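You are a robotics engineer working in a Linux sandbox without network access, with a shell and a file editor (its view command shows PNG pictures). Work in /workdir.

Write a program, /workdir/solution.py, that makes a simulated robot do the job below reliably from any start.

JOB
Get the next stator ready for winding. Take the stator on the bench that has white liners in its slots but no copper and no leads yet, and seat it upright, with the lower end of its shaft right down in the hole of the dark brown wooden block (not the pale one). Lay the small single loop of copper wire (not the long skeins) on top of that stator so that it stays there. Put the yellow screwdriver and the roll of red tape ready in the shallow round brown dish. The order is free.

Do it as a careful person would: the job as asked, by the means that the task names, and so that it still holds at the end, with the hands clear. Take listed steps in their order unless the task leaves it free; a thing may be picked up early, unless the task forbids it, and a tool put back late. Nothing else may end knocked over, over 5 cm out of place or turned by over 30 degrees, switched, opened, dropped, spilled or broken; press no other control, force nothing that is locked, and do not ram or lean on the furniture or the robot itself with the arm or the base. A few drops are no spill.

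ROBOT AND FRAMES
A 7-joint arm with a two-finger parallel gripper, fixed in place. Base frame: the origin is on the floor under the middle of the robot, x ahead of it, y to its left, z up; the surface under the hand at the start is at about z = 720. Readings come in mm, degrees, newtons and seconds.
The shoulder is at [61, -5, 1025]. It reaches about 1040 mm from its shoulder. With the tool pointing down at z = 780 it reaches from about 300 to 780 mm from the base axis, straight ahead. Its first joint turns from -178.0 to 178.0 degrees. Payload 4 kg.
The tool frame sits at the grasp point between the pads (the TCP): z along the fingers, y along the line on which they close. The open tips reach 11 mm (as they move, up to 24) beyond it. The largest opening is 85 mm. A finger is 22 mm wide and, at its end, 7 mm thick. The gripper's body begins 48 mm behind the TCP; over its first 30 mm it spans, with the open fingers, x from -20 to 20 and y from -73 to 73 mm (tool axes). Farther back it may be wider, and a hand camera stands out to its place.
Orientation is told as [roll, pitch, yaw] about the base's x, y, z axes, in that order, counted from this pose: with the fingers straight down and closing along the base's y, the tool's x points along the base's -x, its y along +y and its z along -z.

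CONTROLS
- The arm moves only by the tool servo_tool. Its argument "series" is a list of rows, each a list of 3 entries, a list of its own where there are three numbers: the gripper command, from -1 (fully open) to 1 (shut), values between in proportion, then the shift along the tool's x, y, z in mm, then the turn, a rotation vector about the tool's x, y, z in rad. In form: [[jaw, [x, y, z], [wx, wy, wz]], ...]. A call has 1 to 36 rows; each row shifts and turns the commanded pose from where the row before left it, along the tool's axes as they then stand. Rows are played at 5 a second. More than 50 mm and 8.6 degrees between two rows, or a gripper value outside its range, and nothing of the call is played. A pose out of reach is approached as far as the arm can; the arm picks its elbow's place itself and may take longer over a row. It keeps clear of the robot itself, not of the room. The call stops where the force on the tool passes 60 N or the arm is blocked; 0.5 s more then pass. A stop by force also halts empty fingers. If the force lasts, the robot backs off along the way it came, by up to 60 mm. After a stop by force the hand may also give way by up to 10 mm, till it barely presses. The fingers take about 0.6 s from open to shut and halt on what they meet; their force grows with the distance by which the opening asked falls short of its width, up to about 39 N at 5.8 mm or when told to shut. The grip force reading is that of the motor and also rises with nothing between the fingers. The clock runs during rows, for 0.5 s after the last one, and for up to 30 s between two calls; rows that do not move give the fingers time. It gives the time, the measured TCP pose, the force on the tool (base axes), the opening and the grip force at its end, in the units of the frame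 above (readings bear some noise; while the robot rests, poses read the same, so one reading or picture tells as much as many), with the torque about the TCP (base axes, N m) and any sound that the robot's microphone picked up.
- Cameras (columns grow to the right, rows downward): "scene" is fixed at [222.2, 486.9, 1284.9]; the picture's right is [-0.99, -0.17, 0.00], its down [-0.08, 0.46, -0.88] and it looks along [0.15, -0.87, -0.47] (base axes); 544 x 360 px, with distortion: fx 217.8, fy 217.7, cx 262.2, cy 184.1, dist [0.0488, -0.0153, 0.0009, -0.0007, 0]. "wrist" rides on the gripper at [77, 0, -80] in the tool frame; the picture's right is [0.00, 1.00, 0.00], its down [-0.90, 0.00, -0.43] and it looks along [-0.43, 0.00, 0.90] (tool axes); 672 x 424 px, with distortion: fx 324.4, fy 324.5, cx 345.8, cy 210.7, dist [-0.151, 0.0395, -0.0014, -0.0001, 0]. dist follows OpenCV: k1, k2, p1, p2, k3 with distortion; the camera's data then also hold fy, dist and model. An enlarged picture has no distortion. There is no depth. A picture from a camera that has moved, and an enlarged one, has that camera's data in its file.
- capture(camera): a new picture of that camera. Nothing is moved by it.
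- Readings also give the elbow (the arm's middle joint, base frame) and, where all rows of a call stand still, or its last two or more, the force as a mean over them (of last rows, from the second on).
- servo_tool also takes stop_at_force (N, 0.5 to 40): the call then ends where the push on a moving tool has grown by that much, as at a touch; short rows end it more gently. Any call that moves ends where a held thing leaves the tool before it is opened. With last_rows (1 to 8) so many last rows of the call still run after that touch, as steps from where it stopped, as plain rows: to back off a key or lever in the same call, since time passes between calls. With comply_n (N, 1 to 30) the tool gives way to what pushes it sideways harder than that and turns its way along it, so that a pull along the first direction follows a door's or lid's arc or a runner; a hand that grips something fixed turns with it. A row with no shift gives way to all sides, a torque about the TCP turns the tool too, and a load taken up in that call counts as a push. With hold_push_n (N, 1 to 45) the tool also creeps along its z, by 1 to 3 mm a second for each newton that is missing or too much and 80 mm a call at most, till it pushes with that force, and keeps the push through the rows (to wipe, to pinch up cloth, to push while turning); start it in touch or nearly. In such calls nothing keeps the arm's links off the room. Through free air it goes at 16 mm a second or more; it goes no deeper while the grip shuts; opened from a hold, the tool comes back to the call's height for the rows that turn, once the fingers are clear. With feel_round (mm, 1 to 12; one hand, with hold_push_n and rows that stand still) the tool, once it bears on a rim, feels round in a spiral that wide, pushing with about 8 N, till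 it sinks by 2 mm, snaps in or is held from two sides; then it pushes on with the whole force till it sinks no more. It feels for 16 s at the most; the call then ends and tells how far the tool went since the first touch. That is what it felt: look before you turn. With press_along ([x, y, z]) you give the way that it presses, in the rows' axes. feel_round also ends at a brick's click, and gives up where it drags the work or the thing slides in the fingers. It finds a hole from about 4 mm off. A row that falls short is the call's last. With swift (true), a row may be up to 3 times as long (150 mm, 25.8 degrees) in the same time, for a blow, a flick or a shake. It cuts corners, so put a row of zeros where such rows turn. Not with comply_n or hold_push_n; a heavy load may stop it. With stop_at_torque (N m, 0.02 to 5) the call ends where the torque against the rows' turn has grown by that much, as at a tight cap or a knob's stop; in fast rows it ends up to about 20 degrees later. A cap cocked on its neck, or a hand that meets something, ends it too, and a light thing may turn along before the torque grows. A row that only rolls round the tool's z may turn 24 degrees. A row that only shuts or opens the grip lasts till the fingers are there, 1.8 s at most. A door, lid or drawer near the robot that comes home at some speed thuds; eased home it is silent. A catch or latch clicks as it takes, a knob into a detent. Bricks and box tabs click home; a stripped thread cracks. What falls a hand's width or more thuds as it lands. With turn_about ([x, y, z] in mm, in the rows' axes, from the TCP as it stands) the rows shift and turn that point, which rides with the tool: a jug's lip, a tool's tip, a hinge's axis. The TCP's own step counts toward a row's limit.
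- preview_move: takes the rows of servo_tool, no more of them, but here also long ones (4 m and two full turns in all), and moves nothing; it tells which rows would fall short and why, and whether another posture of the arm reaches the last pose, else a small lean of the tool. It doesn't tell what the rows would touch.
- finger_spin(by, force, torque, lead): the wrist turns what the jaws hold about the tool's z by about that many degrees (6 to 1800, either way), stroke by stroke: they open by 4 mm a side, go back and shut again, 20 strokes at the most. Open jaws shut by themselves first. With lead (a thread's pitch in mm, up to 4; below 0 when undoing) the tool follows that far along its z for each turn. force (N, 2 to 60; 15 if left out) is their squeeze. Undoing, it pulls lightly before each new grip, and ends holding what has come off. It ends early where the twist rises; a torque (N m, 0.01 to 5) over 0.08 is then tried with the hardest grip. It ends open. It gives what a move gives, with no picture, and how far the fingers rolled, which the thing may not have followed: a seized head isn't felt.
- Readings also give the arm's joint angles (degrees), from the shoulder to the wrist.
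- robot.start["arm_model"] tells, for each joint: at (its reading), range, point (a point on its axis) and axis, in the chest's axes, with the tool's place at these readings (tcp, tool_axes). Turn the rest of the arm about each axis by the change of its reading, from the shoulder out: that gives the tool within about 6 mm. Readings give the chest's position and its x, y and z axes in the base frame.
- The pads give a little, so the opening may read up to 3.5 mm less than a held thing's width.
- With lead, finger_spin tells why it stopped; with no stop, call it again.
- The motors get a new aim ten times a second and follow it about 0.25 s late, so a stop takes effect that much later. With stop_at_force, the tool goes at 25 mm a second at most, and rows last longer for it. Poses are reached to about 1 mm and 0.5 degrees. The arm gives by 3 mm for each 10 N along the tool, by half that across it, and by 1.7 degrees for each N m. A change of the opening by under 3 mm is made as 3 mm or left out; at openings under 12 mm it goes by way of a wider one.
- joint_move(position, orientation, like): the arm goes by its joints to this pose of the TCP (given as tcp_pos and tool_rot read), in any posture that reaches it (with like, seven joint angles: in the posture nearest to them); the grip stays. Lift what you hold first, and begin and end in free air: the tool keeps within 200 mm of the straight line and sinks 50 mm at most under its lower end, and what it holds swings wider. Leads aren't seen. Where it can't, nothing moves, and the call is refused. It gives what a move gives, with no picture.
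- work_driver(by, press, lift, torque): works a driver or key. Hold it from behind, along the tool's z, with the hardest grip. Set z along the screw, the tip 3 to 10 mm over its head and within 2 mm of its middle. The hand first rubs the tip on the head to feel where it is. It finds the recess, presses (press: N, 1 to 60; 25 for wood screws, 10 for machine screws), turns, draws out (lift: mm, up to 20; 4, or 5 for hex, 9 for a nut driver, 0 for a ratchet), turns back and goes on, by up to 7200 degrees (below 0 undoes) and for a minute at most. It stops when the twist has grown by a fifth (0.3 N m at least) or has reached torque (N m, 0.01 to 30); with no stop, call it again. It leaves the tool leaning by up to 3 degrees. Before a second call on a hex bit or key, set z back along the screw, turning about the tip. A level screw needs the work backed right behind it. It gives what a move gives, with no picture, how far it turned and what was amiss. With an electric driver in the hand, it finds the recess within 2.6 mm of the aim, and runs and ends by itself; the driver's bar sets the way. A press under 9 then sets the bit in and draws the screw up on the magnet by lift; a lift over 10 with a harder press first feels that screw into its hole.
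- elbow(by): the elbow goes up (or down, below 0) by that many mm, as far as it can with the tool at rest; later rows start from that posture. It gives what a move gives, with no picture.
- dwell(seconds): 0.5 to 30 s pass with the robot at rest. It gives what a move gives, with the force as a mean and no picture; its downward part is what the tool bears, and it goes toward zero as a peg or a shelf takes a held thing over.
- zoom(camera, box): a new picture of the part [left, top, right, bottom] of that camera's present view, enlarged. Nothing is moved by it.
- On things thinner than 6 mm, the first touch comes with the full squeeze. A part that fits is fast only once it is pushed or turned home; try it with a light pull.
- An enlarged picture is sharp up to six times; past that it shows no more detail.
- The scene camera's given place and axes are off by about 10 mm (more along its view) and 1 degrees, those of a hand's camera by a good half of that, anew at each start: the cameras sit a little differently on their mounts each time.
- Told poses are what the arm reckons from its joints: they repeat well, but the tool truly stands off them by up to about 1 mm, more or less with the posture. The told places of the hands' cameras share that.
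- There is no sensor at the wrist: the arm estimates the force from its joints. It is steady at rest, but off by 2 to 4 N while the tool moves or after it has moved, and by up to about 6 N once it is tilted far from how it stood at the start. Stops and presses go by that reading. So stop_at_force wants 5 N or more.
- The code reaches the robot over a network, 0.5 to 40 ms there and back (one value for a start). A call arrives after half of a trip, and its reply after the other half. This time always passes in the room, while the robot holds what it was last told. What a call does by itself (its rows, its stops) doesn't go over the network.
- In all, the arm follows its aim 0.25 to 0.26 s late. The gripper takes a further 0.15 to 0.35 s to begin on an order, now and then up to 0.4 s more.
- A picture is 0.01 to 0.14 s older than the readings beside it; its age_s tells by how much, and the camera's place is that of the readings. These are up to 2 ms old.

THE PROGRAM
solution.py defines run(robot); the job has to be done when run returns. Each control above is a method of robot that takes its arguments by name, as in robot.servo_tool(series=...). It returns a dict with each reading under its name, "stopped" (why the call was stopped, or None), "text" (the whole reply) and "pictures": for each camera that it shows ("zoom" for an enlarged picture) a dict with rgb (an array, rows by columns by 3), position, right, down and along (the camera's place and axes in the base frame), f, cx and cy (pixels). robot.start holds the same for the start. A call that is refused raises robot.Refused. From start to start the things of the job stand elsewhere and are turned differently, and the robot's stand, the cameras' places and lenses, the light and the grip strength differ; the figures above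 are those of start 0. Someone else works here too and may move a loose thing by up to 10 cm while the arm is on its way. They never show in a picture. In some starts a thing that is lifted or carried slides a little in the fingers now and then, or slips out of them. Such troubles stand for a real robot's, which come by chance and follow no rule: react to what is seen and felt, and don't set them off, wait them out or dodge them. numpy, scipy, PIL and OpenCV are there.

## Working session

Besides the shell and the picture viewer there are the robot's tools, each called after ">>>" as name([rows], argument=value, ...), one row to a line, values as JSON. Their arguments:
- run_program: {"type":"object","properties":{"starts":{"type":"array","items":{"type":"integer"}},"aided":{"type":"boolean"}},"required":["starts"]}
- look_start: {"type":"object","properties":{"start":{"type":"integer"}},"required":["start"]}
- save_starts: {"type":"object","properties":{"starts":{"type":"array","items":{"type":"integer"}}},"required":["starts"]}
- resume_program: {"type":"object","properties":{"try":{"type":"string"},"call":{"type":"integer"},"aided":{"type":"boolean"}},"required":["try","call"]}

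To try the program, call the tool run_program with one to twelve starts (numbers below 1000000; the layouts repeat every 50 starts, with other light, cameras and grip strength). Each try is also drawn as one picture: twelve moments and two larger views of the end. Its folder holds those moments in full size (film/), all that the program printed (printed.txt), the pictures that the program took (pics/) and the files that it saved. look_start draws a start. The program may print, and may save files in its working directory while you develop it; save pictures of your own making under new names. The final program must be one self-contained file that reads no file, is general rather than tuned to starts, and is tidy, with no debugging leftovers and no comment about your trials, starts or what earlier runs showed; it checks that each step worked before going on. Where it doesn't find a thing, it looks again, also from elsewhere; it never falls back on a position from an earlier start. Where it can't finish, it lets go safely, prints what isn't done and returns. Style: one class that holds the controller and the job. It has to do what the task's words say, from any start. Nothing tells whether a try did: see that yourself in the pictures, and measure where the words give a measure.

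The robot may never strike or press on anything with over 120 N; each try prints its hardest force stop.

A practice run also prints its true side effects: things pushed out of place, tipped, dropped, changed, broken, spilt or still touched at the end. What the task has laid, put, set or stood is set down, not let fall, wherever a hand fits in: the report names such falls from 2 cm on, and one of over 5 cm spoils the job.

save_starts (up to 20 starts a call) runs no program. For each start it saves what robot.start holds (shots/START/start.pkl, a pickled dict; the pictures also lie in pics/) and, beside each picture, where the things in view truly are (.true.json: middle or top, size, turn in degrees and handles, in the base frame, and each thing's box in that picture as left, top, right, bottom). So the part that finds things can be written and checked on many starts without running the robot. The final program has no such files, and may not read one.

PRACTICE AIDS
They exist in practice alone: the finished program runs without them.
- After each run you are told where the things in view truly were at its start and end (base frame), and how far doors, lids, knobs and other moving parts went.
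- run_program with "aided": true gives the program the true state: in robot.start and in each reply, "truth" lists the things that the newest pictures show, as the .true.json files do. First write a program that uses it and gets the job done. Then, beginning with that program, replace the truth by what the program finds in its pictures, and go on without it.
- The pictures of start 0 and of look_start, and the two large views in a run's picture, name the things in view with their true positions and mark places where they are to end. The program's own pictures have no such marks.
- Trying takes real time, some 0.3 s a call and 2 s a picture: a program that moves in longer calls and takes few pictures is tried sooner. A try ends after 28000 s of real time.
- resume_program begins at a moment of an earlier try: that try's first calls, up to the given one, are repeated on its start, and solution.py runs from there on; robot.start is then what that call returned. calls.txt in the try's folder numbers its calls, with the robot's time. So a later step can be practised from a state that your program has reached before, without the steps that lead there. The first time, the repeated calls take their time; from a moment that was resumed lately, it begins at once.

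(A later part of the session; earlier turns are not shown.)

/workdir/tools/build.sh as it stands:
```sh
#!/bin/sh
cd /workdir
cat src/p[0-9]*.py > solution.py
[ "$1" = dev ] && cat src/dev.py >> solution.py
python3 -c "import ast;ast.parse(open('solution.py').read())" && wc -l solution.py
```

View /workdir/view/a.png

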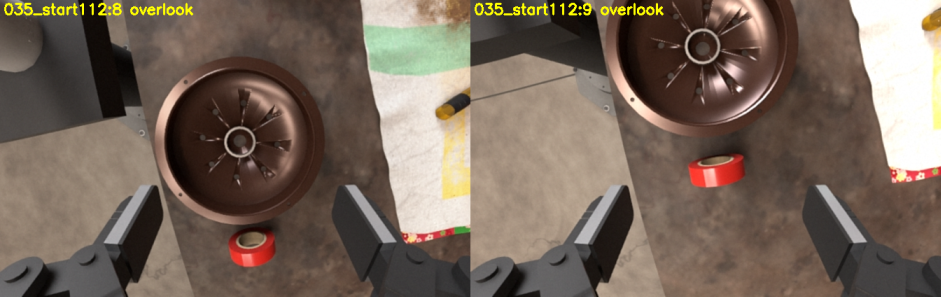

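>>> run_program(starts=[115,118,119,120,121,122])

```text
start 115: the program ran to its end; ended at 249 s after 120 calls; force stops 0; side effects: none; picture: runs/036_start115/film.png
truly, at the start (base frame, mm): taped screwdriver middle [706.0, -68.0, 729.0], turned 21.0 degrees; ceiling fan cover middle [360.0, -6.0, 740.0], turned -83.0 degrees; insulating tape middle [471.0, -292.0, 729.0], turned 156.0 degrees; lined stator middle [909.0, 133.0, 776.0], turned -81.0 degrees; dark varnishing stand bore top [430.0, 180.0, 744.0], turned -90.0 degrees; small copper coil middle [714.0, 66.0, 723.0]; dark varnishing stand middle [430.0, 180.0, 742.0], turned -90.0 degrees
truly, at the end (base frame, mm): taped screwdriver middle [332.0, 1.0, 751.0], turned 139.0 degrees; ceiling fan cover middle [360.0, -6.0, 740.0], turned -83.0 degrees; insulating tape middle [372.0, 37.0, 736.0], turned 155.0 degrees; lined stator middle [430.0, 178.0, 802.0], turned 44.0 degrees; small copper coil middle [432.0, 179.0, 794.0]; stator bearing middle [430.0, 178.0, 799.0], turned to 0.0 degrees (shut 0.0, open 360.0); dark varnishing stand middle [430.0, 180.0, 742.0], turned -90.0 degrees; tool drawer middle [410.0, -1.0, 586.0], slid to 0.0 (shut 0.0, open 320.0); woven sack middle [757.0, 7.0, 721.0], its own corners [[538.0, 296.0, 721.0], [558.0, -280.0, 722.0], [982.0, -298.0, 721.0], [995.0, 316.0, 721.0]], 100% lying open; stator lead middle [827.0, 37.0, 825.0]; flowered oilcloth middle [761.0, -7.0, 720.0], its own corners [[550.0, 285.0, 720.0], [566.0, -307.0, 720.0], [978.0, -313.0, 720.0], [985.0, 294.0, 720.0]], 100% lying open
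truly, parts that move: pliers handle turns from 0 (shut) to 32 (open) degrees: -0 at the start, -0 to -0 on the way, 0 at the end; stator bearing turns from 0 (shut) to 360 (open) degrees: 0 at the start, 0 to 0 on the way, 0 at the end; tape drawer slides from 0 (shut) to 320 (open) mm: 0 at the start, 0 to 0 on the way, 0 at the end; tool drawer slides from 0 (shut) to 320 (open) mm: 0 at the start, 0 to 0 on the way, 0 at the end
The job is done.

start 118: the program ran to its end; ended at 249 s after 121 calls; force stops 0; side effects: none; picture: runs/036_start118/film.png
truly, at the start (base frame, mm): taped screwdriver middle [706.0, -168.0, 729.0], turned 21.0 degrees; ceiling fan cover middle [314.0, -293.0, 740.0], turned 82.0 degrees; insulating tape middle [544.0, -470.0, 729.0], turned -180.0 degrees; lined stator middle [909.0, 34.0, 776.0], turned -81.0 degrees; dark varnishing stand bore top [430.0, 80.0, 744.0], turned -90.0 degrees; small copper coil middle [714.0, -33.0, 723.0]; dark varnishing stand middle [430.0, 80.0, 742.0], turned -90.0 degrees; stator lead middle [827.0, -63.0, 825.0]; stator lead middle [831.0, -35.0, 810.0]; stator lead middle [837.0, -31.0, 808.0]
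truly, at the end (base frame, mm): taped screwdriver middle [344.0, -301.0, 751.0], turned 13.0 degrees; ceiling fan cover middle [314.0, -293.0, 740.0], turned 82.0 degrees; insulating tape middle [326.0, -249.0, 736.0], turned -180.0 degrees; lined stator middle [431.0, 80.0, 802.0], turned 39.0 degrees; small copper coil middle [433.0, 82.0, 795.0]; stator bearing middle [431.0, 80.0, 799.0], turned to 0.0 degrees (shut 0.0, open 360.0); dark varnishing stand middle [430.0, 80.0, 742.0], turned -90.0 degrees; tool drawer middle [410.0, -101.0, 586.0], slid to 0.0 (shut 0.0, open 320.0); woven sack middle [757.0, -93.0, 721.0], its own corners [[539.0, 196.0, 721.0], [558.0, -380.0, 722.0], [982.0, -397.0, 721.0], [995.0, 214.0, 721.0]], 100% lying open; stator lead middle [827.0, -63.0, 825.0]; flowered oilcloth middle [761.0, -107.0, 720.0], its own corners [[550.0, 186.0, 720.0], [566.0, -407.0, 720.0], [978.0, -412.0, 720.0], [985.0, 192.0, 720.0]], 100% lying open
truly, parts that move: pliers handle turns from 0 (shut) to 32 (open) degrees: -0 at the start, -0 to -0 on the way, 0 at the end; stator bearing turns from 0 (shut) to 360 (open) degrees: 0 at the start, 0 to 0 on the way, 0 at the end; tape drawer slides from 0 (shut) to 320 (open) mm: 0 at the start, 0 to 0 on the way, 0 at the end; tool drawer slides from 0 (shut) to 320 (open) mm: 0 at the start, 0 to 0 on the way, 0 at the end
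The job is done.

start 119: the program ran to its end; ended at 250 s after 123 calls; force stops 0; side effects: none; picture: runs/036_start119/film.png
truly, at the start (base frame, mm): taped screwdriver middle [706.0, -168.0, 729.0], turned 21.0 degrees; ceiling fan cover middle [379.0, -99.0, 740.0], turned 87.0 degrees; insulating tape middle [377.0, -523.0, 729.0], turned 97.0 degrees; lined stator middle [909.0, 33.0, 776.0], turned -81.0 degrees; dark varnishing stand bore top [430.0, 80.0, 744.0], turned -90.0 degrees; small copper coil middle [714.0, -34.0, 723.0]; pliers handle middle [756.0, -221.0, 730.0], turned to -0.0 degrees (shut 0.0, open 32.0); pliers middle [775.0, -236.0, 730.0], turned 38.0 degrees
truly, at the end (base frame, mm): taped screwdriver middle [349.0, -95.0, 751.0], turned -150.0 degrees; ceiling fan cover middle [379.0, -99.0, 740.0], turned 87.0 degrees; insulating tape middle [370.0, -138.0, 733.0], turned 93.0 degrees; lined stator middle [431.0, 79.0, 802.0], turned 39.0 degrees; dark varnishing stand bore top [430.0, 80.0, 744.0], turned -90.0 degrees; small copper coil middle [434.0, 79.0, 794.0]; stator bearing middle [431.0, 79.0, 799.0], turned to -1.2 degrees (shut 0.0, open 360.0); dark varnishing stand middle [430.0, 80.0, 742.0], turned -90.0 degrees; tool drawer middle [410.0, -101.0, 586.0], slid to 0.0 (shut 0.0, open 320.0); woven sack middle [757.0, -93.0, 721.0], its own corners [[539.0, 196.0, 721.0], [558.0, -381.0, 722.0], [982.0, -397.0, 721.0], [995.0, 215.0, 721.0]], 100% lying open; flowered oilcloth middle [761.0, -107.0, 720.0], its own corners [[550.0, 185.0, 720.0], [566.0, -407.0, 720.0], [978.0, -412.0, 720.0], [985.0, 192.0, 720.0]], 100% lying open
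truly, parts that move: pliers handle turns from 0 (shut) to 32 (open) degrees: -0 at the start, -0 to -0 on the way, 0 at the end; stator bearing turns from 0 (shut) to 360 (open) degrees: 0 at the start, -1.2 to 0 on the way, -1.2 at the end; tape drawer slides from 0 (shut) to 320 (open) mm: 0 at the start, 0 to 0 on the way, 0 at the end; tool drawer slides from 0 (shut) to 320 (open) mm: 0 at the start, 0 to 0 on the way, 0 at the end
The job is done.

start 120: the program ran to its end; ended at 264 s after 120 calls; force stops 0; side effects: none; picture: runs/036_start120/film.png
truly, at the start (base frame, mm): taped screwdriver middle [706.0, -168.0, 729.0], turned 21.0 degrees; ceiling fan cover middle [368.0, -195.0, 740.0], turned 150.0 degrees; insulating tape middle [520.0, -484.0, 729.0], turned -118.0 degrees; lined stator middle [909.0, 33.0, 776.0], turned -81.0 degrees; dark varnishing stand bore top [430.0, 80.0, 744.0], turned -90.0 degrees; small copper coil middle [714.0, -34.0, 723.0]; dark varnishing stand middle [430.0, 80.0, 742.0], turned -90.0 degrees; stator lead middle [827.0, -63.0, 825.0]
truly, at the end (base frame, mm): taped screwdriver middle [340.0, -188.0, 751.0], turned -165.0 degrees; ceiling fan cover middle [368.0, -195.0, 740.0], turned 150.0 degrees; insulating tape middle [356.0, -242.0, 737.0], turned -119.0 degrees; lined stator middle [431.0, 80.0, 802.0], turned 39.0 degrees; small copper coil middle [435.0, 81.0, 791.0]; stator bearing middle [431.0, 80.0, 799.0], turned to 0.0 degrees (shut 0.0, open 360.0); dark varnishing stand middle [430.0, 80.0, 742.0], turned -90.0 degrees; tool drawer middle [410.0, -101.0, 586.0], slid to 0.0 (shut 0.0, open 320.0); woven sack middle [757.0, -93.0, 721.0], its own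 corners [[540.0, 195.0, 721.0], [558.0, -380.0, 722.0], [982.0, -397.0, 721.0], [995.0, 214.0, 721.0]], 100% lying open; stator lead middle [827.0, -63.0, 825.0]; stator lead middle [837.0, -31.0, 808.0]; flowered oilcloth middle [761.0, -107.0, 720.0], its own corners [[550.0, 185.0, 720.0], [566.0, -407.0, 720.0], [978.0, -412.0, 720.0], [985.0, 192.0, 720.0]], 100% lying open
truly, parts that move: pliers handle turns from 0 (shut) to 32 (open) degrees: -0 at the start, -0 to -0 on the way, 0 at the end; stator bearing turns from 0 (shut) to 360 (open) degrees: 0 at the start, 0 to 0 on the way, 0 at the end; tape drawer slides from 0 (shut) to 320 (open) mm: 0 at the start, 0 to 0 on the way, 0 at the end; tool drawer slides from 0 (shut) to 320 (open) mm: 0 at the start, 0 to 0 on the way, 0 at the end
The job is done.

start 121: the program ran to its end; ended at 248 s after 119 calls; force stops 0; side effects: none; picture: runs/036_start121/film.png
truly, at the start (base frame, mm): taped screwdriver middle [706.0, -168.0, 729.0], turned 21.0 degrees; ceiling fan cover middle [360.0, -130.0, 740.0], turned -161.0 degrees; insulating tape middle [402.0, -341.0, 729.0], turned 140.0 degrees; lined stator middle [909.0, 33.0, 776.0], turned -81.0 degrees; dark varnishing stand bore top [430.0, 80.0, 744.0], turned -90.0 degrees; small copper coil middle [714.0, -34.0, 723.0]; dark varnishing stand middle [430.0, 80.0, 742.0], turned -90.0 degrees; stator lead middle [827.0, -63.0, 825.0]; stator lead middle [831.0, -36.0, 810.0]; stator lead middle [837.0, -31.0, 808.0]; woven sack middle [757.0, -93.0, 721.0], its own corners [[537.0, 196.0, 721.0], [558.0, -381.0, 722.0], [982.0, -398.0, 721.0], [995.0, 216.0, 721.0]], 100% lying open; flowered oilcloth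 middle [761.0, -107.0, 720.0], its own corners [[549.0, 186.0, 720.0], [566.0, -407.0, 720.0], [978.0, -413.0, 720.0], [985.0, 194.0, 720.0]], 100% lying open; half-wound stator middle [820.0, -68.0, 778.0], turned -91.0 degrees
truly, at the end (base frame, mm): taped screwdriver middle [333.0, -123.0, 751.0], turned -169.0 degrees; ceiling fan cover middle [360.0, -130.0, 740.0], turned -161.0 degrees; insulating tape middle [348.0, -176.0, 737.0], turned 142.0 degrees; lined stator middle [431.0, 80.0, 802.0], turned 39.0 degrees; small copper coil middle [435.0, 82.0, 791.0]; stator bearing middle [431.0, 80.0, 799.0], turned to 0.2 degrees (shut 0.0, open 360.0); dark varnishing stand middle [430.0, 80.0, 742.0], turned -90.0 degrees; tool drawer middle [410.0, -101.0, 586.0], slid to 0.0 (shut 0.0, open 320.0); woven sack middle [757.0, -93.0, 721.0], its own corners [[540.0, 196.0, 721.0], [558.0, -380.0, 722.0], [982.0, -398.0, 721.0], [995.0, 216.0, 721.0]], 100% lying open; flowered oilcloth middle [762.0, -107.0, 720.0], its own corners [[550.0, 185.0, 720.0], [566.0, -407.0, 720.0], [978.0, -413.0, 720.0], [985.0, 194.0, 720.0]], 100% lying open
truly, parts that move: pliers handle turns from 0 (shut) to 32 (open) degrees: -0 at the start, -0 to -0 on the way, 0 at the end; stator bearing turns from 0 (shut) to 360 (open) degrees: 0 at the start, 0 to 0.2 on the way, 0.2 at the end; tool drawer slides from 0 (shut) to 320 (open) mm: 0 at the start, 0 to 0 on the way, 0 at the end
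The job is done.

start 122: the program ran to its end; ended at 256 s after 121 calls; force stops 0; side effects: none; picture: runs/036_start122/film.png
truly, at the start (base frame, mm): taped screwdriver middle [706.0, -168.0, 729.0], turned 21.0 degrees; ceiling fan cover middle [356.0, -317.0, 740.0], turned -109.0 degrees; insulating tape middle [628.0, -466.0, 729.0], turned -114.0 degrees; lined stator middle [909.0, 33.0, 776.0], turned -81.0 degrees; dark varnishing stand bore top [430.0, 80.0, 744.0], turned -90.0 degrees; small copper coil middle [714.0, -34.0, 723.0]; dark varnishing stand middle [430.0, 80.0, 742.0], turned -90.0 degrees
truly, at the end (base frame, mm): taped screwdriver middle [367.0, -287.0, 752.0], turned 37.0 degrees; ceiling fan cover middle [356.0, -317.0, 740.0], turned -109.0 degrees; insulating tape middle [395.0, -340.0, 736.0], turned -117.0 degrees; lined stator middle [430.0, 80.0, 802.0], turned 39.0 degrees; small copper coil middle [435.0, 83.0, 791.0]; stator bearing middle [430.0, 80.0, 799.0], turned to -0.5 degrees (shut 0.0, open 360.0); dark varnishing stand middle [430.0, 80.0, 742.0], turned -90.0 degrees; tool drawer middle [410.0, -101.0, 586.0], slid to 0.0 (shut 0.0, open 320.0); woven sack middle [757.0, -93.0, 721.0], its own corners [[540.0, 196.0, 721.0], [558.0, -380.0, 722.0], [982.0, -398.0, 721.0], [995.0, 216.0, 721.0]], 100% lying open; stator lead middle [837.0, -31.0, 808.0]; flowered oilcloth middle [762.0, -107.0, 720.0], its own corners [[550.0, 185.0, 720.0], [566.0, -407.0, 720.0], [978.0, -413.0, 720.0], [985.0, 194.0, 720.0]], 100% lying open
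truly, parts that move: pliers handle turns from 0 (shut) to 32 (open) degrees: -0 at the start, -0 to -0 on the way, 0 at the end; stator bearing turns from 0 (shut) to 360 (open) degrees: 0 at the start, -0.5 to 0 on the way, -0.5 at the end; tape drawer slides from 0 (shut) to 320 (open) mm: 0 at the start, 0 to 0 on the way, 0 at the end; tool drawer slides from 0 (shut) to 320 (open) mm: 0 at the start, 0 to 0 on the way, 0 at the end
The job is done.
```

```bash
cd /workdir && tools/build.sh && wc -l solution.py && sed -n 1,420p solution.py
```

```text
1099 solution.py
1099 solution.py
"""Get a lined stator ready for winding.

The tape and the screwdriver go into the dish, the stator is seated in the dark block,
and the copper loop is laid on it, round its shaft. Everything is found with the hand's
camera. Lengths are in mm and, unless said otherwise, in the base frame.
"""
from types import SimpleNamespace

import cv2
import numpy as np
from scipy.optimize import least_squares
from scipy.spatial.transform import Rotation

UP = np.array([0.0, 0.0, 1.0])
TOOL_AT_ZERO = np.diag([-1.0, 1.0, -1.0])
BENCH = 720.0
BENCH_MIDDLE, BENCH_REACH = np.array([620.0, -190.0, BENCH]), 500.0
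REST = np.array([520.0, -100.0, 1030.0])    # a place for the hand, high over the bench
POSTURE = [0, 30, 0, 80, 0, 75, 0]          # joint angles with room to move every way
CLUTTER = 48.0                      # the height of the low things on the bench
SHAFT_END, BEARING_TOP, SHAFT_TOP = -38.3, 18.7, 75.7   # along the stator, from its liners
HOLE_DEPTH = 20.0

# Where each thing belongs, and how much higher it lies there than on the bench.
HOMES = {"tape": ("dish", 6), "screwdriver": ("dish", 18), "stator": ("block", 25),
         "loop": ("stator", 66)}
# How much higher it lies where it has fallen on the rim or top of that place.
PERCHES = {"screwdriver": 38, "stator": 45}

# The bench is looked over from these places: x, y, distance, heading, slant (degrees).
SURVEY = [(430, -430, 420, -45, 10), (420, -40, 420, 0, 10), (700, -120, 400, -70, -5),
          (800, 30, 360, 0, -15), (680, 40, 340, 70, 20)]


class WindingPrep:
    """The arm's controller, its sight and the job."""

    def __init__(self, robot):
        self.robot = robot
        self.jaw = -1.0
        self.read(robot.start)
        lens, arm = robot.start["pictures"]["wrist"], robot.start["arm_model"]
        self.lens_place = self.rot.T @ (np.array(lens["position"]) - self.pos)
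        self.lens_along = self.rot.T @ np.array(lens["along"])
        self.shoulder = np.array(arm["point"][1]) + robot.start["chest position"]
        self.hand_length = np.linalg.norm(np.subtract(arm["tcp"], arm["point"][5]))
        self.mount_error = np.zeros(6)
        self.bench_colour = None
        self.shapes = self.make_shapes()
        self.random = np.random.default_rng(0)
        self.things = {}
        self.fallen = {}                # what has slipped out, and the last views of it
        self.left = {}                  # where things have left the hand
        self.held = None
        self.view = None

    # ------------------------------------------------------------------ geometry

    @staticmethod
    def unit(v):
        v = np.asarray(v, float)
        return v / np.linalg.norm(v, axis=-1, keepdims=True)

    @staticmethod
    def level(angle):
        """The level unit vector with this bearing (degrees)."""
        return np.array([np.cos(np.radians(angle)), np.sin(np.radians(angle)), 0.0])

    @staticmethod
    def bearing(v):
        return np.degrees(np.arctan2(v[1], v[0]))

    @staticmethod
    def apart(a, b):
        """The distance of two points in plan."""
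        return np.hypot(a[..., 0] - b[..., 0], a[..., 1] - b[..., 1])

    @staticmethod
    def turned(axis, angle):
        return Rotation.from_euler(axis, angle, degrees=True).as_matrix()

    @classmethod
    def swing(cls, a, b):
        """The shortest rotation that takes unit vector a to unit vector b."""
        normal = np.cross(a, b)
        size = np.linalg.norm(normal)
        return Rotation.from_rotvec(normal * np.arctan2(size, a @ b) / max(size, 1e-9))

    @classmethod
    def pointing(cls, heading, lean=0.0):
        """The tool's axes with the camera's side at this heading and the fingers leaning to it."""
        return cls.turned("z", heading + 180) @ TOOL_AT_ZERO @ cls.turned("y", lean)

    @staticmethod
    def tip_reach(opening):
        """How far the fingertips stand beyond the TCP at this opening."""
        return np.interp(opening, [0, 15, 30, 40, 50, 62, 75, 85],
                         [24.0, 24.3, 23.6, 22.6, 21.0, 18.5, 14.8, 11.0])

    def viewpoint(self, target, distance, heading, slant):
        """The pose whose camera looks at target, slanting from upright towards the fingers."""
        rot = self.pointing(heading, np.degrees(np.arcsin(-self.lens_along[0])) - slant)
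        return target - rot @ (self.lens_place + distance * self.lens_along), rot

    # ------------------------------------------------------------------ motion

    def read(self, reply):
        self.reply = reply
        self.pos = np.array(reply["tcp_pos"], float)
        self.rot = self.turned("xyz", reply["tool_rot"]) @ TOOL_AT_ZERO
        self.opening = reply["opening"]
        return reply

    def split(self, pos, rot, near):
        """The tool's lean from upright (rad), its heading and the last joint's roll (degrees)."""
        lean = self.swing(-UP, rot[:, 2])
        roll = self.bearing(lean.inv().apply(rot[:, 0])) - self.bearing(pos)
        roll = near + (roll - near + 180) % 360 - 180
        return lean.as_rotvec(), roll + self.bearing(pos), roll

    def line(self, start, end, step=45.0, turn=7.0):
        """Poses along a straight line, rolling the way round that the last joint allows."""
        lean0, heading0, roll = self.split(*start, self.reply["joint angles"][6])
        lean1, heading1, _ = self.split(*end, np.clip(roll, -15, 15))
        angle = np.hypot(np.degrees(np.linalg.norm(lean1 - lean0)), heading1 - heading0)
        count = int(np.ceil(max(np.linalg.norm(end[0] - start[0]) / step, angle / turn, 1)))
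        return [(start[0] + share * (end[0] - start[0]),
                 Rotation.from_rotvec(lean0 + share * (lean1 - lean0)).as_matrix()
                 @ self.pointing(heading0 + share * (heading1 - heading0)))
                for share in np.arange(1, count + 1) / count]

    def move(self, pos, rot=None, step=45.0, touch=None):
        """Go straight to a pose. Gives the reason where the robot stopped short, else None."""
        poses = [(self.pos, self.rot)]
        poses += self.line(poses[0], (pos, self.rot if rot is None else rot), step)
        rows = [[self.jaw, (rot0.T @ (pos1 - pos0)).tolist(),
                 Rotation.from_matrix(rot0.T @ rot1).as_rotvec().tolist()]
                for (pos0, rot0), (pos1, rot1) in zip(poses, poses[1:])]
        rows.append([self.jaw, [0, 0, 0], [0, 0, 0]])
        options = {} if touch is None else {"stop_at_force": touch}
        for first in range(0, len(rows), 36):
            if self.read(self.robot.servo_tool(series=rows[first:first + 36], **options))["stopped"]:
                break
        if self.held and "left the tool" in (self.reply["stopped"] or ""):
            self.held.gone = True
        return self.reply["stopped"]

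    def go(self, pos, rot=None, step=45.0):
        """A move through free air, which has to arrive."""
        stopped = self.move(pos, rot, step)
        if not stopped and np.linalg.norm(self.pos - pos) > 3:
            stopped = self.move(pos, rot, step)
        if stopped or np.linalg.norm(self.pos - pos) > 15:
            raise RuntimeError(stopped or "a place was out of reach")

    def grip(self, opening):
        self.jaw = float(np.clip(1 - opening / 42.5, -1, 1))
        self.read(self.robot.servo_tool(series=[[self.jaw, [0, 0, 0], [0, 0, 0]]] * 2))

    def ready_hand(self):
        """Open the hand and, where the arm is wound up close to its joints' ends, bring it round."""
        self.grip(85)
        joints = self.reply["joint angles"]
        if min(joints[1], joints[5] + 20) < -10 or np.abs(joints[0:5:2]).max() > 125:
            self.move(np.r_[self.pos[:2], max(self.pos[2], BENCH + 200)])
            self.move(REST)
            self.read(self.robot.joint_move(position=REST.tolist(), orientation=[0, 0, 180], like=POSTURE))

    # ------------------------------------------------------------------ reach and room

    def stretch(self, pos, rot):
        """The distance from the shoulder to the wrist."""
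        return np.linalg.norm(pos - self.hand_length * rot[:, 2] - self.shoulder)

    def gaps(self, points, but=None):
        """How far each point is from the nearest known thing, taken as upright cylinders."""
        gaps = np.full(len(points), 100.0)
        for name, thing in self.things.items():
            shape = self.shapes[name]
            for x, z, radius in shape.bulk if name != but else ():
                top = thing.place + thing.rot @ [x, 0, z]
                out = self.apart(points, top)
                gaps = np.minimum(gaps, np.max([out - radius, shape.hollow - out, points[:, 2] - top[2]], 0))
        return gaps

    def hand_points(self, pos, rot):
        """Outer points of the fingers, the gripper's body, the camera and what is held."""
        half = self.opening / 2
        points = np.array([[x, side * y, z] for side in (-1, 1) for x, y, z in (
            (0, half + 8, self.tip_reach(self.opening)), (0, half + 32, -12 - half / 1.5),
            (0, 62 + half / 4, -62), (38, 35, -85), (-38, 35, -85), (-45, 30, -150),
            (100, 45, -75), (60, 45, -60))])
        if self.held:
            outline = self.shapes[self.held.shape].outline
            points = np.r_[points, self.held.place + outline @ self.held.rot.T]
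        return pos + points @ rot.T

    def awkwardness(self, pos, rot, but=None):
        """A cost for a pose: hard to reach, close to something, or a long way round to turn to."""
        stretches = [self.stretch(pos + lift * UP, rot) for lift in (0, 60)]
        _, now, roll = self.split(self.pos, self.rot, self.reply["joint angles"][6])
        _, heading, roll = self.split(pos, rot, np.clip(roll, -15, 15))
        return (4 * max(0, max(stretches) - 690) + 4 * max(0, 290 - min(stretches))
                + 8 * max(0, 20 - self.gaps(self.hand_points(pos, rot), but).min())
                + 0.1 * abs(heading - now) + 0.8 * max(0, abs(roll) - 140))

    def travel(self, pos, rot, step=45.0):
        """Go to a pose as low as is safe: up, across over whatever is in the way, and down."""
        for height in min(self.pos[2], pos[2]) + np.arange(0, 200, 12):
            ends = [(p + max(0, height - p[2]) * UP, r) for p, r in ((self.pos, self.rot), (pos, rot))]
            points = np.concatenate([self.hand_points(*pose) for pose in self.line(*ends, 25, 12)])
            if points[:, 2].min() > BENCH + CLUTTER + 8 and self.gaps(points).min() > 12:
                break
        for pose in ends + [(pos, rot)]:
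            if np.linalg.norm(pose[0] - self.pos) > 1.5 or np.abs(pose[1] - self.rot).max() > 0.01:
                self.go(*pose, step)

    # ------------------------------------------------------------------ the hand's camera

    def look(self):
        self.view = self.view_of(self.robot.capture(camera="wrist")["pictures"]["wrist"])
        if self.bench_colour is not None:
            self.add_layers(self.view)
        return self.view

    def view_of(self, picture):
        """A picture with its camera and the mask of what the fingers leave free."""
        left, _, right = np.linalg.svd(np.column_stack([picture[k] for k in ("right", "down", "along")]))
        view = SimpleNamespace(
            rgb=np.asarray(picture["rgb"]), told_place=np.array(picture["position"], float),
            told_axes=left @ right, dist=np.array(picture["dist"], float),
            matrix=np.array([[picture["f"], 0, picture["cx"]],
                             [0, picture["fy"], picture["cy"]], [0, 0, 1.0]]),
            pos=self.pos, rot=self.rot, opening=self.opening)
        self.correct(view, self.mount_error)
        self.mask_fingers(view)
        return view

    @staticmethod
    def correct(view, error):
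        view.place = view.told_place + view.told_axes @ error[:3]
        view.axes = view.told_axes @ Rotation.from_rotvec(error[3:], degrees=True).as_matrix()

    def mask_fingers(self, view):
        height, width = view.rgb.shape[:2]
        pixels = np.dstack(np.meshgrid(np.arange(1.5, width, 4), np.arange(1.5, height, 4)))
        rays = self.rays(view, pixels) @ view.axes.T @ view.rot
        eye = view.rot.T @ (view.place - view.pos)
        hidden = np.zeros(pixels.shape[:2], bool)
        for face in (19.0, 12.0, 4.0, -4.0, -12.0):
            reach = (face - eye[0]) / np.minimum(rays[..., 0], -1e-6)
            back = self.tip_reach(view.opening) - eye[2] - reach * rays[..., 2]
            out = np.abs(eye[1] + reach * rays[..., 1]) - view.opening / 2
            thick = np.interp(back, [0, 10, 28, 48, 58, 100], [8, 12, 16, 19, 34, 62])
            inner = np.interp(back, [40, 75], [-1, min(-1, 8 - view.opening / 2)])
            hidden |= (back > (-2 if face < 15 else 42)) & (out > inner) & (out < thick)
        view.free = cv2.resize((~hidden).astype(np.float32), (width, height))

    def rays(self, view, pixels):
        """Unit rays through these pixels, in the camera's axes."""
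        flat = cv2.undistortPointsIter(np.reshape(pixels, (-1, 1, 2)).astype(float), view.matrix,
                                       view.dist, None, None, (cv2.TERM_CRITERIA_COUNT, 20, 0))
        rays = self.unit(np.column_stack([flat[:, 0], np.ones(len(flat))]))
        return rays.reshape(np.shape(pixels)[:-1] + (3,))

    @staticmethod
    def project(view, points):
        """Columns and rows at which these points show; far outside for those that don't."""
        local = (points - view.place).astype(np.float32) @ view.axes.astype(np.float32)
        depth = np.maximum(local[..., 2], 1.0)
        x, y = local[..., 0] / depth, local[..., 1] / depth
        k1, k2, p1, p2, k3 = view.dist.astype(np.float32)
        r2 = x * x + y * y
        outside = r2 > 2.2
        r2 = np.minimum(r2, 2.2)
        gain = 1 + r2 * (k1 + r2 * (k2 + r2 * k3))
        (fx, _, cx), (_, fy, cy) = view.matrix[:2].astype(np.float32)
        column = fx * (x * gain + 2 * p1 * x * y + p2 * (r2 + 2 * x * x)) + cx
        row = fy * (y * gain + p1 * (r2 + 2 * y * y) + 2 * p2 * x * y) + cy
        return np.where(outside, np.float32(-99), column), row

    def sample(self, view, layer, points):
        """A layer of the picture at a two-dimensional array of points, and how far each is in sight."""
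        pixels = self.project(view, points)
        return [cv2.remap(image, *pixels, cv2.INTER_LINEAR) for image in (layer, view.free)]

    def calibrate(self, views):
        """Find how the camera truly sits on the hand, from features that the views share."""
        sift, matcher, features, pairs = cv2.SIFT_create(1500, 3, 0.012), cv2.BFMatcher(), [], []
        for view in views:
            grey = cv2.cvtColor(view.rgb, cv2.COLOR_RGB2GRAY)
            free = cv2.erode((view.free > 0.5).astype(np.uint8), np.ones((25, 25), np.uint8))
            points, codes = sift.detectAndCompute(grey, free)
            if len(points) < 10:
                continue
            rays = self.rays(view, np.array([p.pt for p in points]) - 0.25)
            for other, other_rays, other_codes in features:
                good = np.array([(a.queryIdx, a.trainIdx)
                                 for a, b in matcher.knnMatch(codes, other_codes, k=2)
                                 if a.distance < 0.78 * b.distance]).reshape(-1, 2).astype(int)
                pairs.append((view, other, rays[good[:, 0]], other_rays[good[:, 1]]))
            features.append((view, rays, codes))

        def misses(error):
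            for view in views:
                self.correct(view, error)
            found = []
            for view, other, rays, other_rays in pairs:
                a, b = rays @ view.axes.T, other_rays @ other.axes.T
                line = self.unit(other.place - view.place)
                spread = np.sqrt(2 - (a @ line) ** 2 - (b @ line) ** 2)
                found.append(view.matrix[0, 0] * (np.cross(a, b) @ line) / spread)
            return np.concatenate(found)

        error = np.zeros(6)
        for limit in (20.0, 5.0, 1.5):
            keep = np.abs(misses(error)) < limit
            error = least_squares(lambda e: np.r_[misses(e)[keep], e / [12, 12, 12, 2, 2, 2]],
                                  error, loss="soft_l1", f_scale=limit / 4).x
        misses(error)
        self.mount_error = error
        for view in views:
            self.mask_fingers(view)
        return keep.sum()

    # ------------------------------------------------------------------ colours

    @staticmethod
    def log_colour(view):
        """Brightness, redness and yellowness of each pixel, on a logarithmic scale."""
        log = np.log(cv2.GaussianBlur(view.rgb.astype(np.float32), (0, 0), 0.7) + 6)
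        return cv2.transform(log, np.float32([[0, 1, 0], [1, -1, 0], [0, 1, -1]]))

    def note_bench_colour(self, views):
        """All colours are judged against the bare bench, the commonest dark thing in sight."""
        points, seen = self.plan(BENCH_MIDDLE, 330, 6.0, BENCH), []
        for view in views:
            colours, free = self.sample(view, self.log_colour(view), points)
            seen.append(colours[free > 0.99])
        seen = np.concatenate(seen)
        low, high = np.percentile(seen[:, 0], [15, 45])
        self.bench_colour = np.median(seen[(seen[:, 0] >= low) & (seen[:, 0] <= high)], axis=0)

    def add_layers(self, view):
        """Soft masks, from 0 to 1, of the materials that the job's things are made of."""
        def ramp(values, none, full):
            return np.clip((values - none) / (full - none), 0, 1)

        light, red, yellow = cv2.split(self.log_colour(view) - self.bench_colour)
        pale = light - 2.5 * red
        around = np.ones((11, 11), np.uint8)
        ground = cv2.morphologyEx(pale, cv2.MORPH_OPEN, around)
        liner = (ramp(pale - ground, 0.28, 0.75) * ramp(ground, 0.6, 0.1)
                 * ramp(red, 0.12, 0.02) * ramp(red, -0.4, -0.25))
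        copper = (ramp(red, 0.14, 0.3) * ramp(light, 0.5, 0.0)
                  * ramp(yellow, 0.7, 0.5) * ramp(yellow, -0.02, 0.08))
        tape = ramp(red, 0.35, 0.55) * ramp(yellow, 0.3, 0.15) * ramp(light, -1.1, -0.8)
        glaring_tape = ramp(red - yellow, 0.22, 0.32) * ramp(light, 0.1, 0.25) * ramp(yellow, 0.06, 0.0)
        bright = cv2.morphologyEx(light, cv2.MORPH_CLOSE, around)
        strand = (ramp(bright, 0.6, 0.85) * ramp(bright - light, 0.3, 0.7)
                  * ramp(cv2.morphologyEx(red, cv2.MORPH_TOPHAT, around), 0.08, 0.18))
        view.layers = {
            "light": light,
            "red": red,
            "pale": pale,
            "tape": np.maximum(tape, glaring_tape),
            "amber": ramp(yellow, 0.5, 0.85),
            "black": ramp(light, 0.4, 0.0) * ramp(yellow, 0.4, 0.15) * ramp(red, 0.15, 0.03),
            "copper": copper,
            "wire": np.maximum(copper, strand),
            "wood": ramp(light, 0.0, 0.2) * ramp(light, 1.1, 0.85) * ramp(red, -0.06, 0.04),
            "ruddy": ramp(red - yellow, -0.14, -0.05),
            "blue": ramp(red, -0.35, -0.55) * ramp(yellow, -0.15, -0.3),
            "dark": ramp(light, -0.6, -1.0),
            "brown": ramp(red, 0.05, 0.15) * ramp(red, 0.6, 0.45) * ramp(red - yellow, 0.0, 0.08),
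            "speckle": ramp(cv2.GaussianBlur(liner, (0, 0), 4), 0.0, 0.2),
        }

    @staticmethod
    def plan(middle, reach, pitch, height):
        """A level square grid of points."""
        steps = np.arange(-reach, reach + pitch / 2, pitch)
        x, y = np.meshgrid(middle[0] + steps, middle[1] + steps)
        return np.dstack([x, y, np.full_like(x, height)])

    # ------------------------------------------------------------------ the things' shapes

    @staticmethod
    def egg(length, width, z, taper=0.0, count=48):
        """An oval outline from its half sizes, narrower towards +x by taper."""
        t = (np.arange(count) + 0.5) * 2 * np.pi / count
        return np.column_stack([length * np.cos(t), np.sin(t) * (width - taper * np.cos(t)),
                                np.full(count, z)])

    @classmethod
    def rings(cls, radii, z, count=48):
        """Circles about the z axis, ordered by bearing."""
        return np.stack([cls.egg(r, r, z, 0, count) for r in radii], 1).reshape(-1, 3)

    @classmethod
    def square(cls, half):
        circle = cls.rings([1.0], 0)
        return half * circle / np.abs(circle).max(1, keepdims=True)

    @staticmethod
    def strip(start, end, sides, z=0.0, count=8):
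        return np.array([[x, y, z] for x in np.linspace(start, end, count) for y in sides], float)

    @classmethod
    def liners(cls, margin, z):
        """The outlines of a stator's two rings of slot liners."""
        found = []
        for slot in range(28):
            middle, length, width = ((50.5, 6.5, 4.0), (35.4, 6.6, 3.3))[slot % 2]
            outline = cls.egg(length + margin, width + margin, z, -0.45 * (width + margin), 6)
            found.append((outline + [middle, 0, 0]) @ cls.turned("z", slot * 360 / 28))
        return np.concatenate(found)

    @classmethod
    def make_shapes(cls):
```

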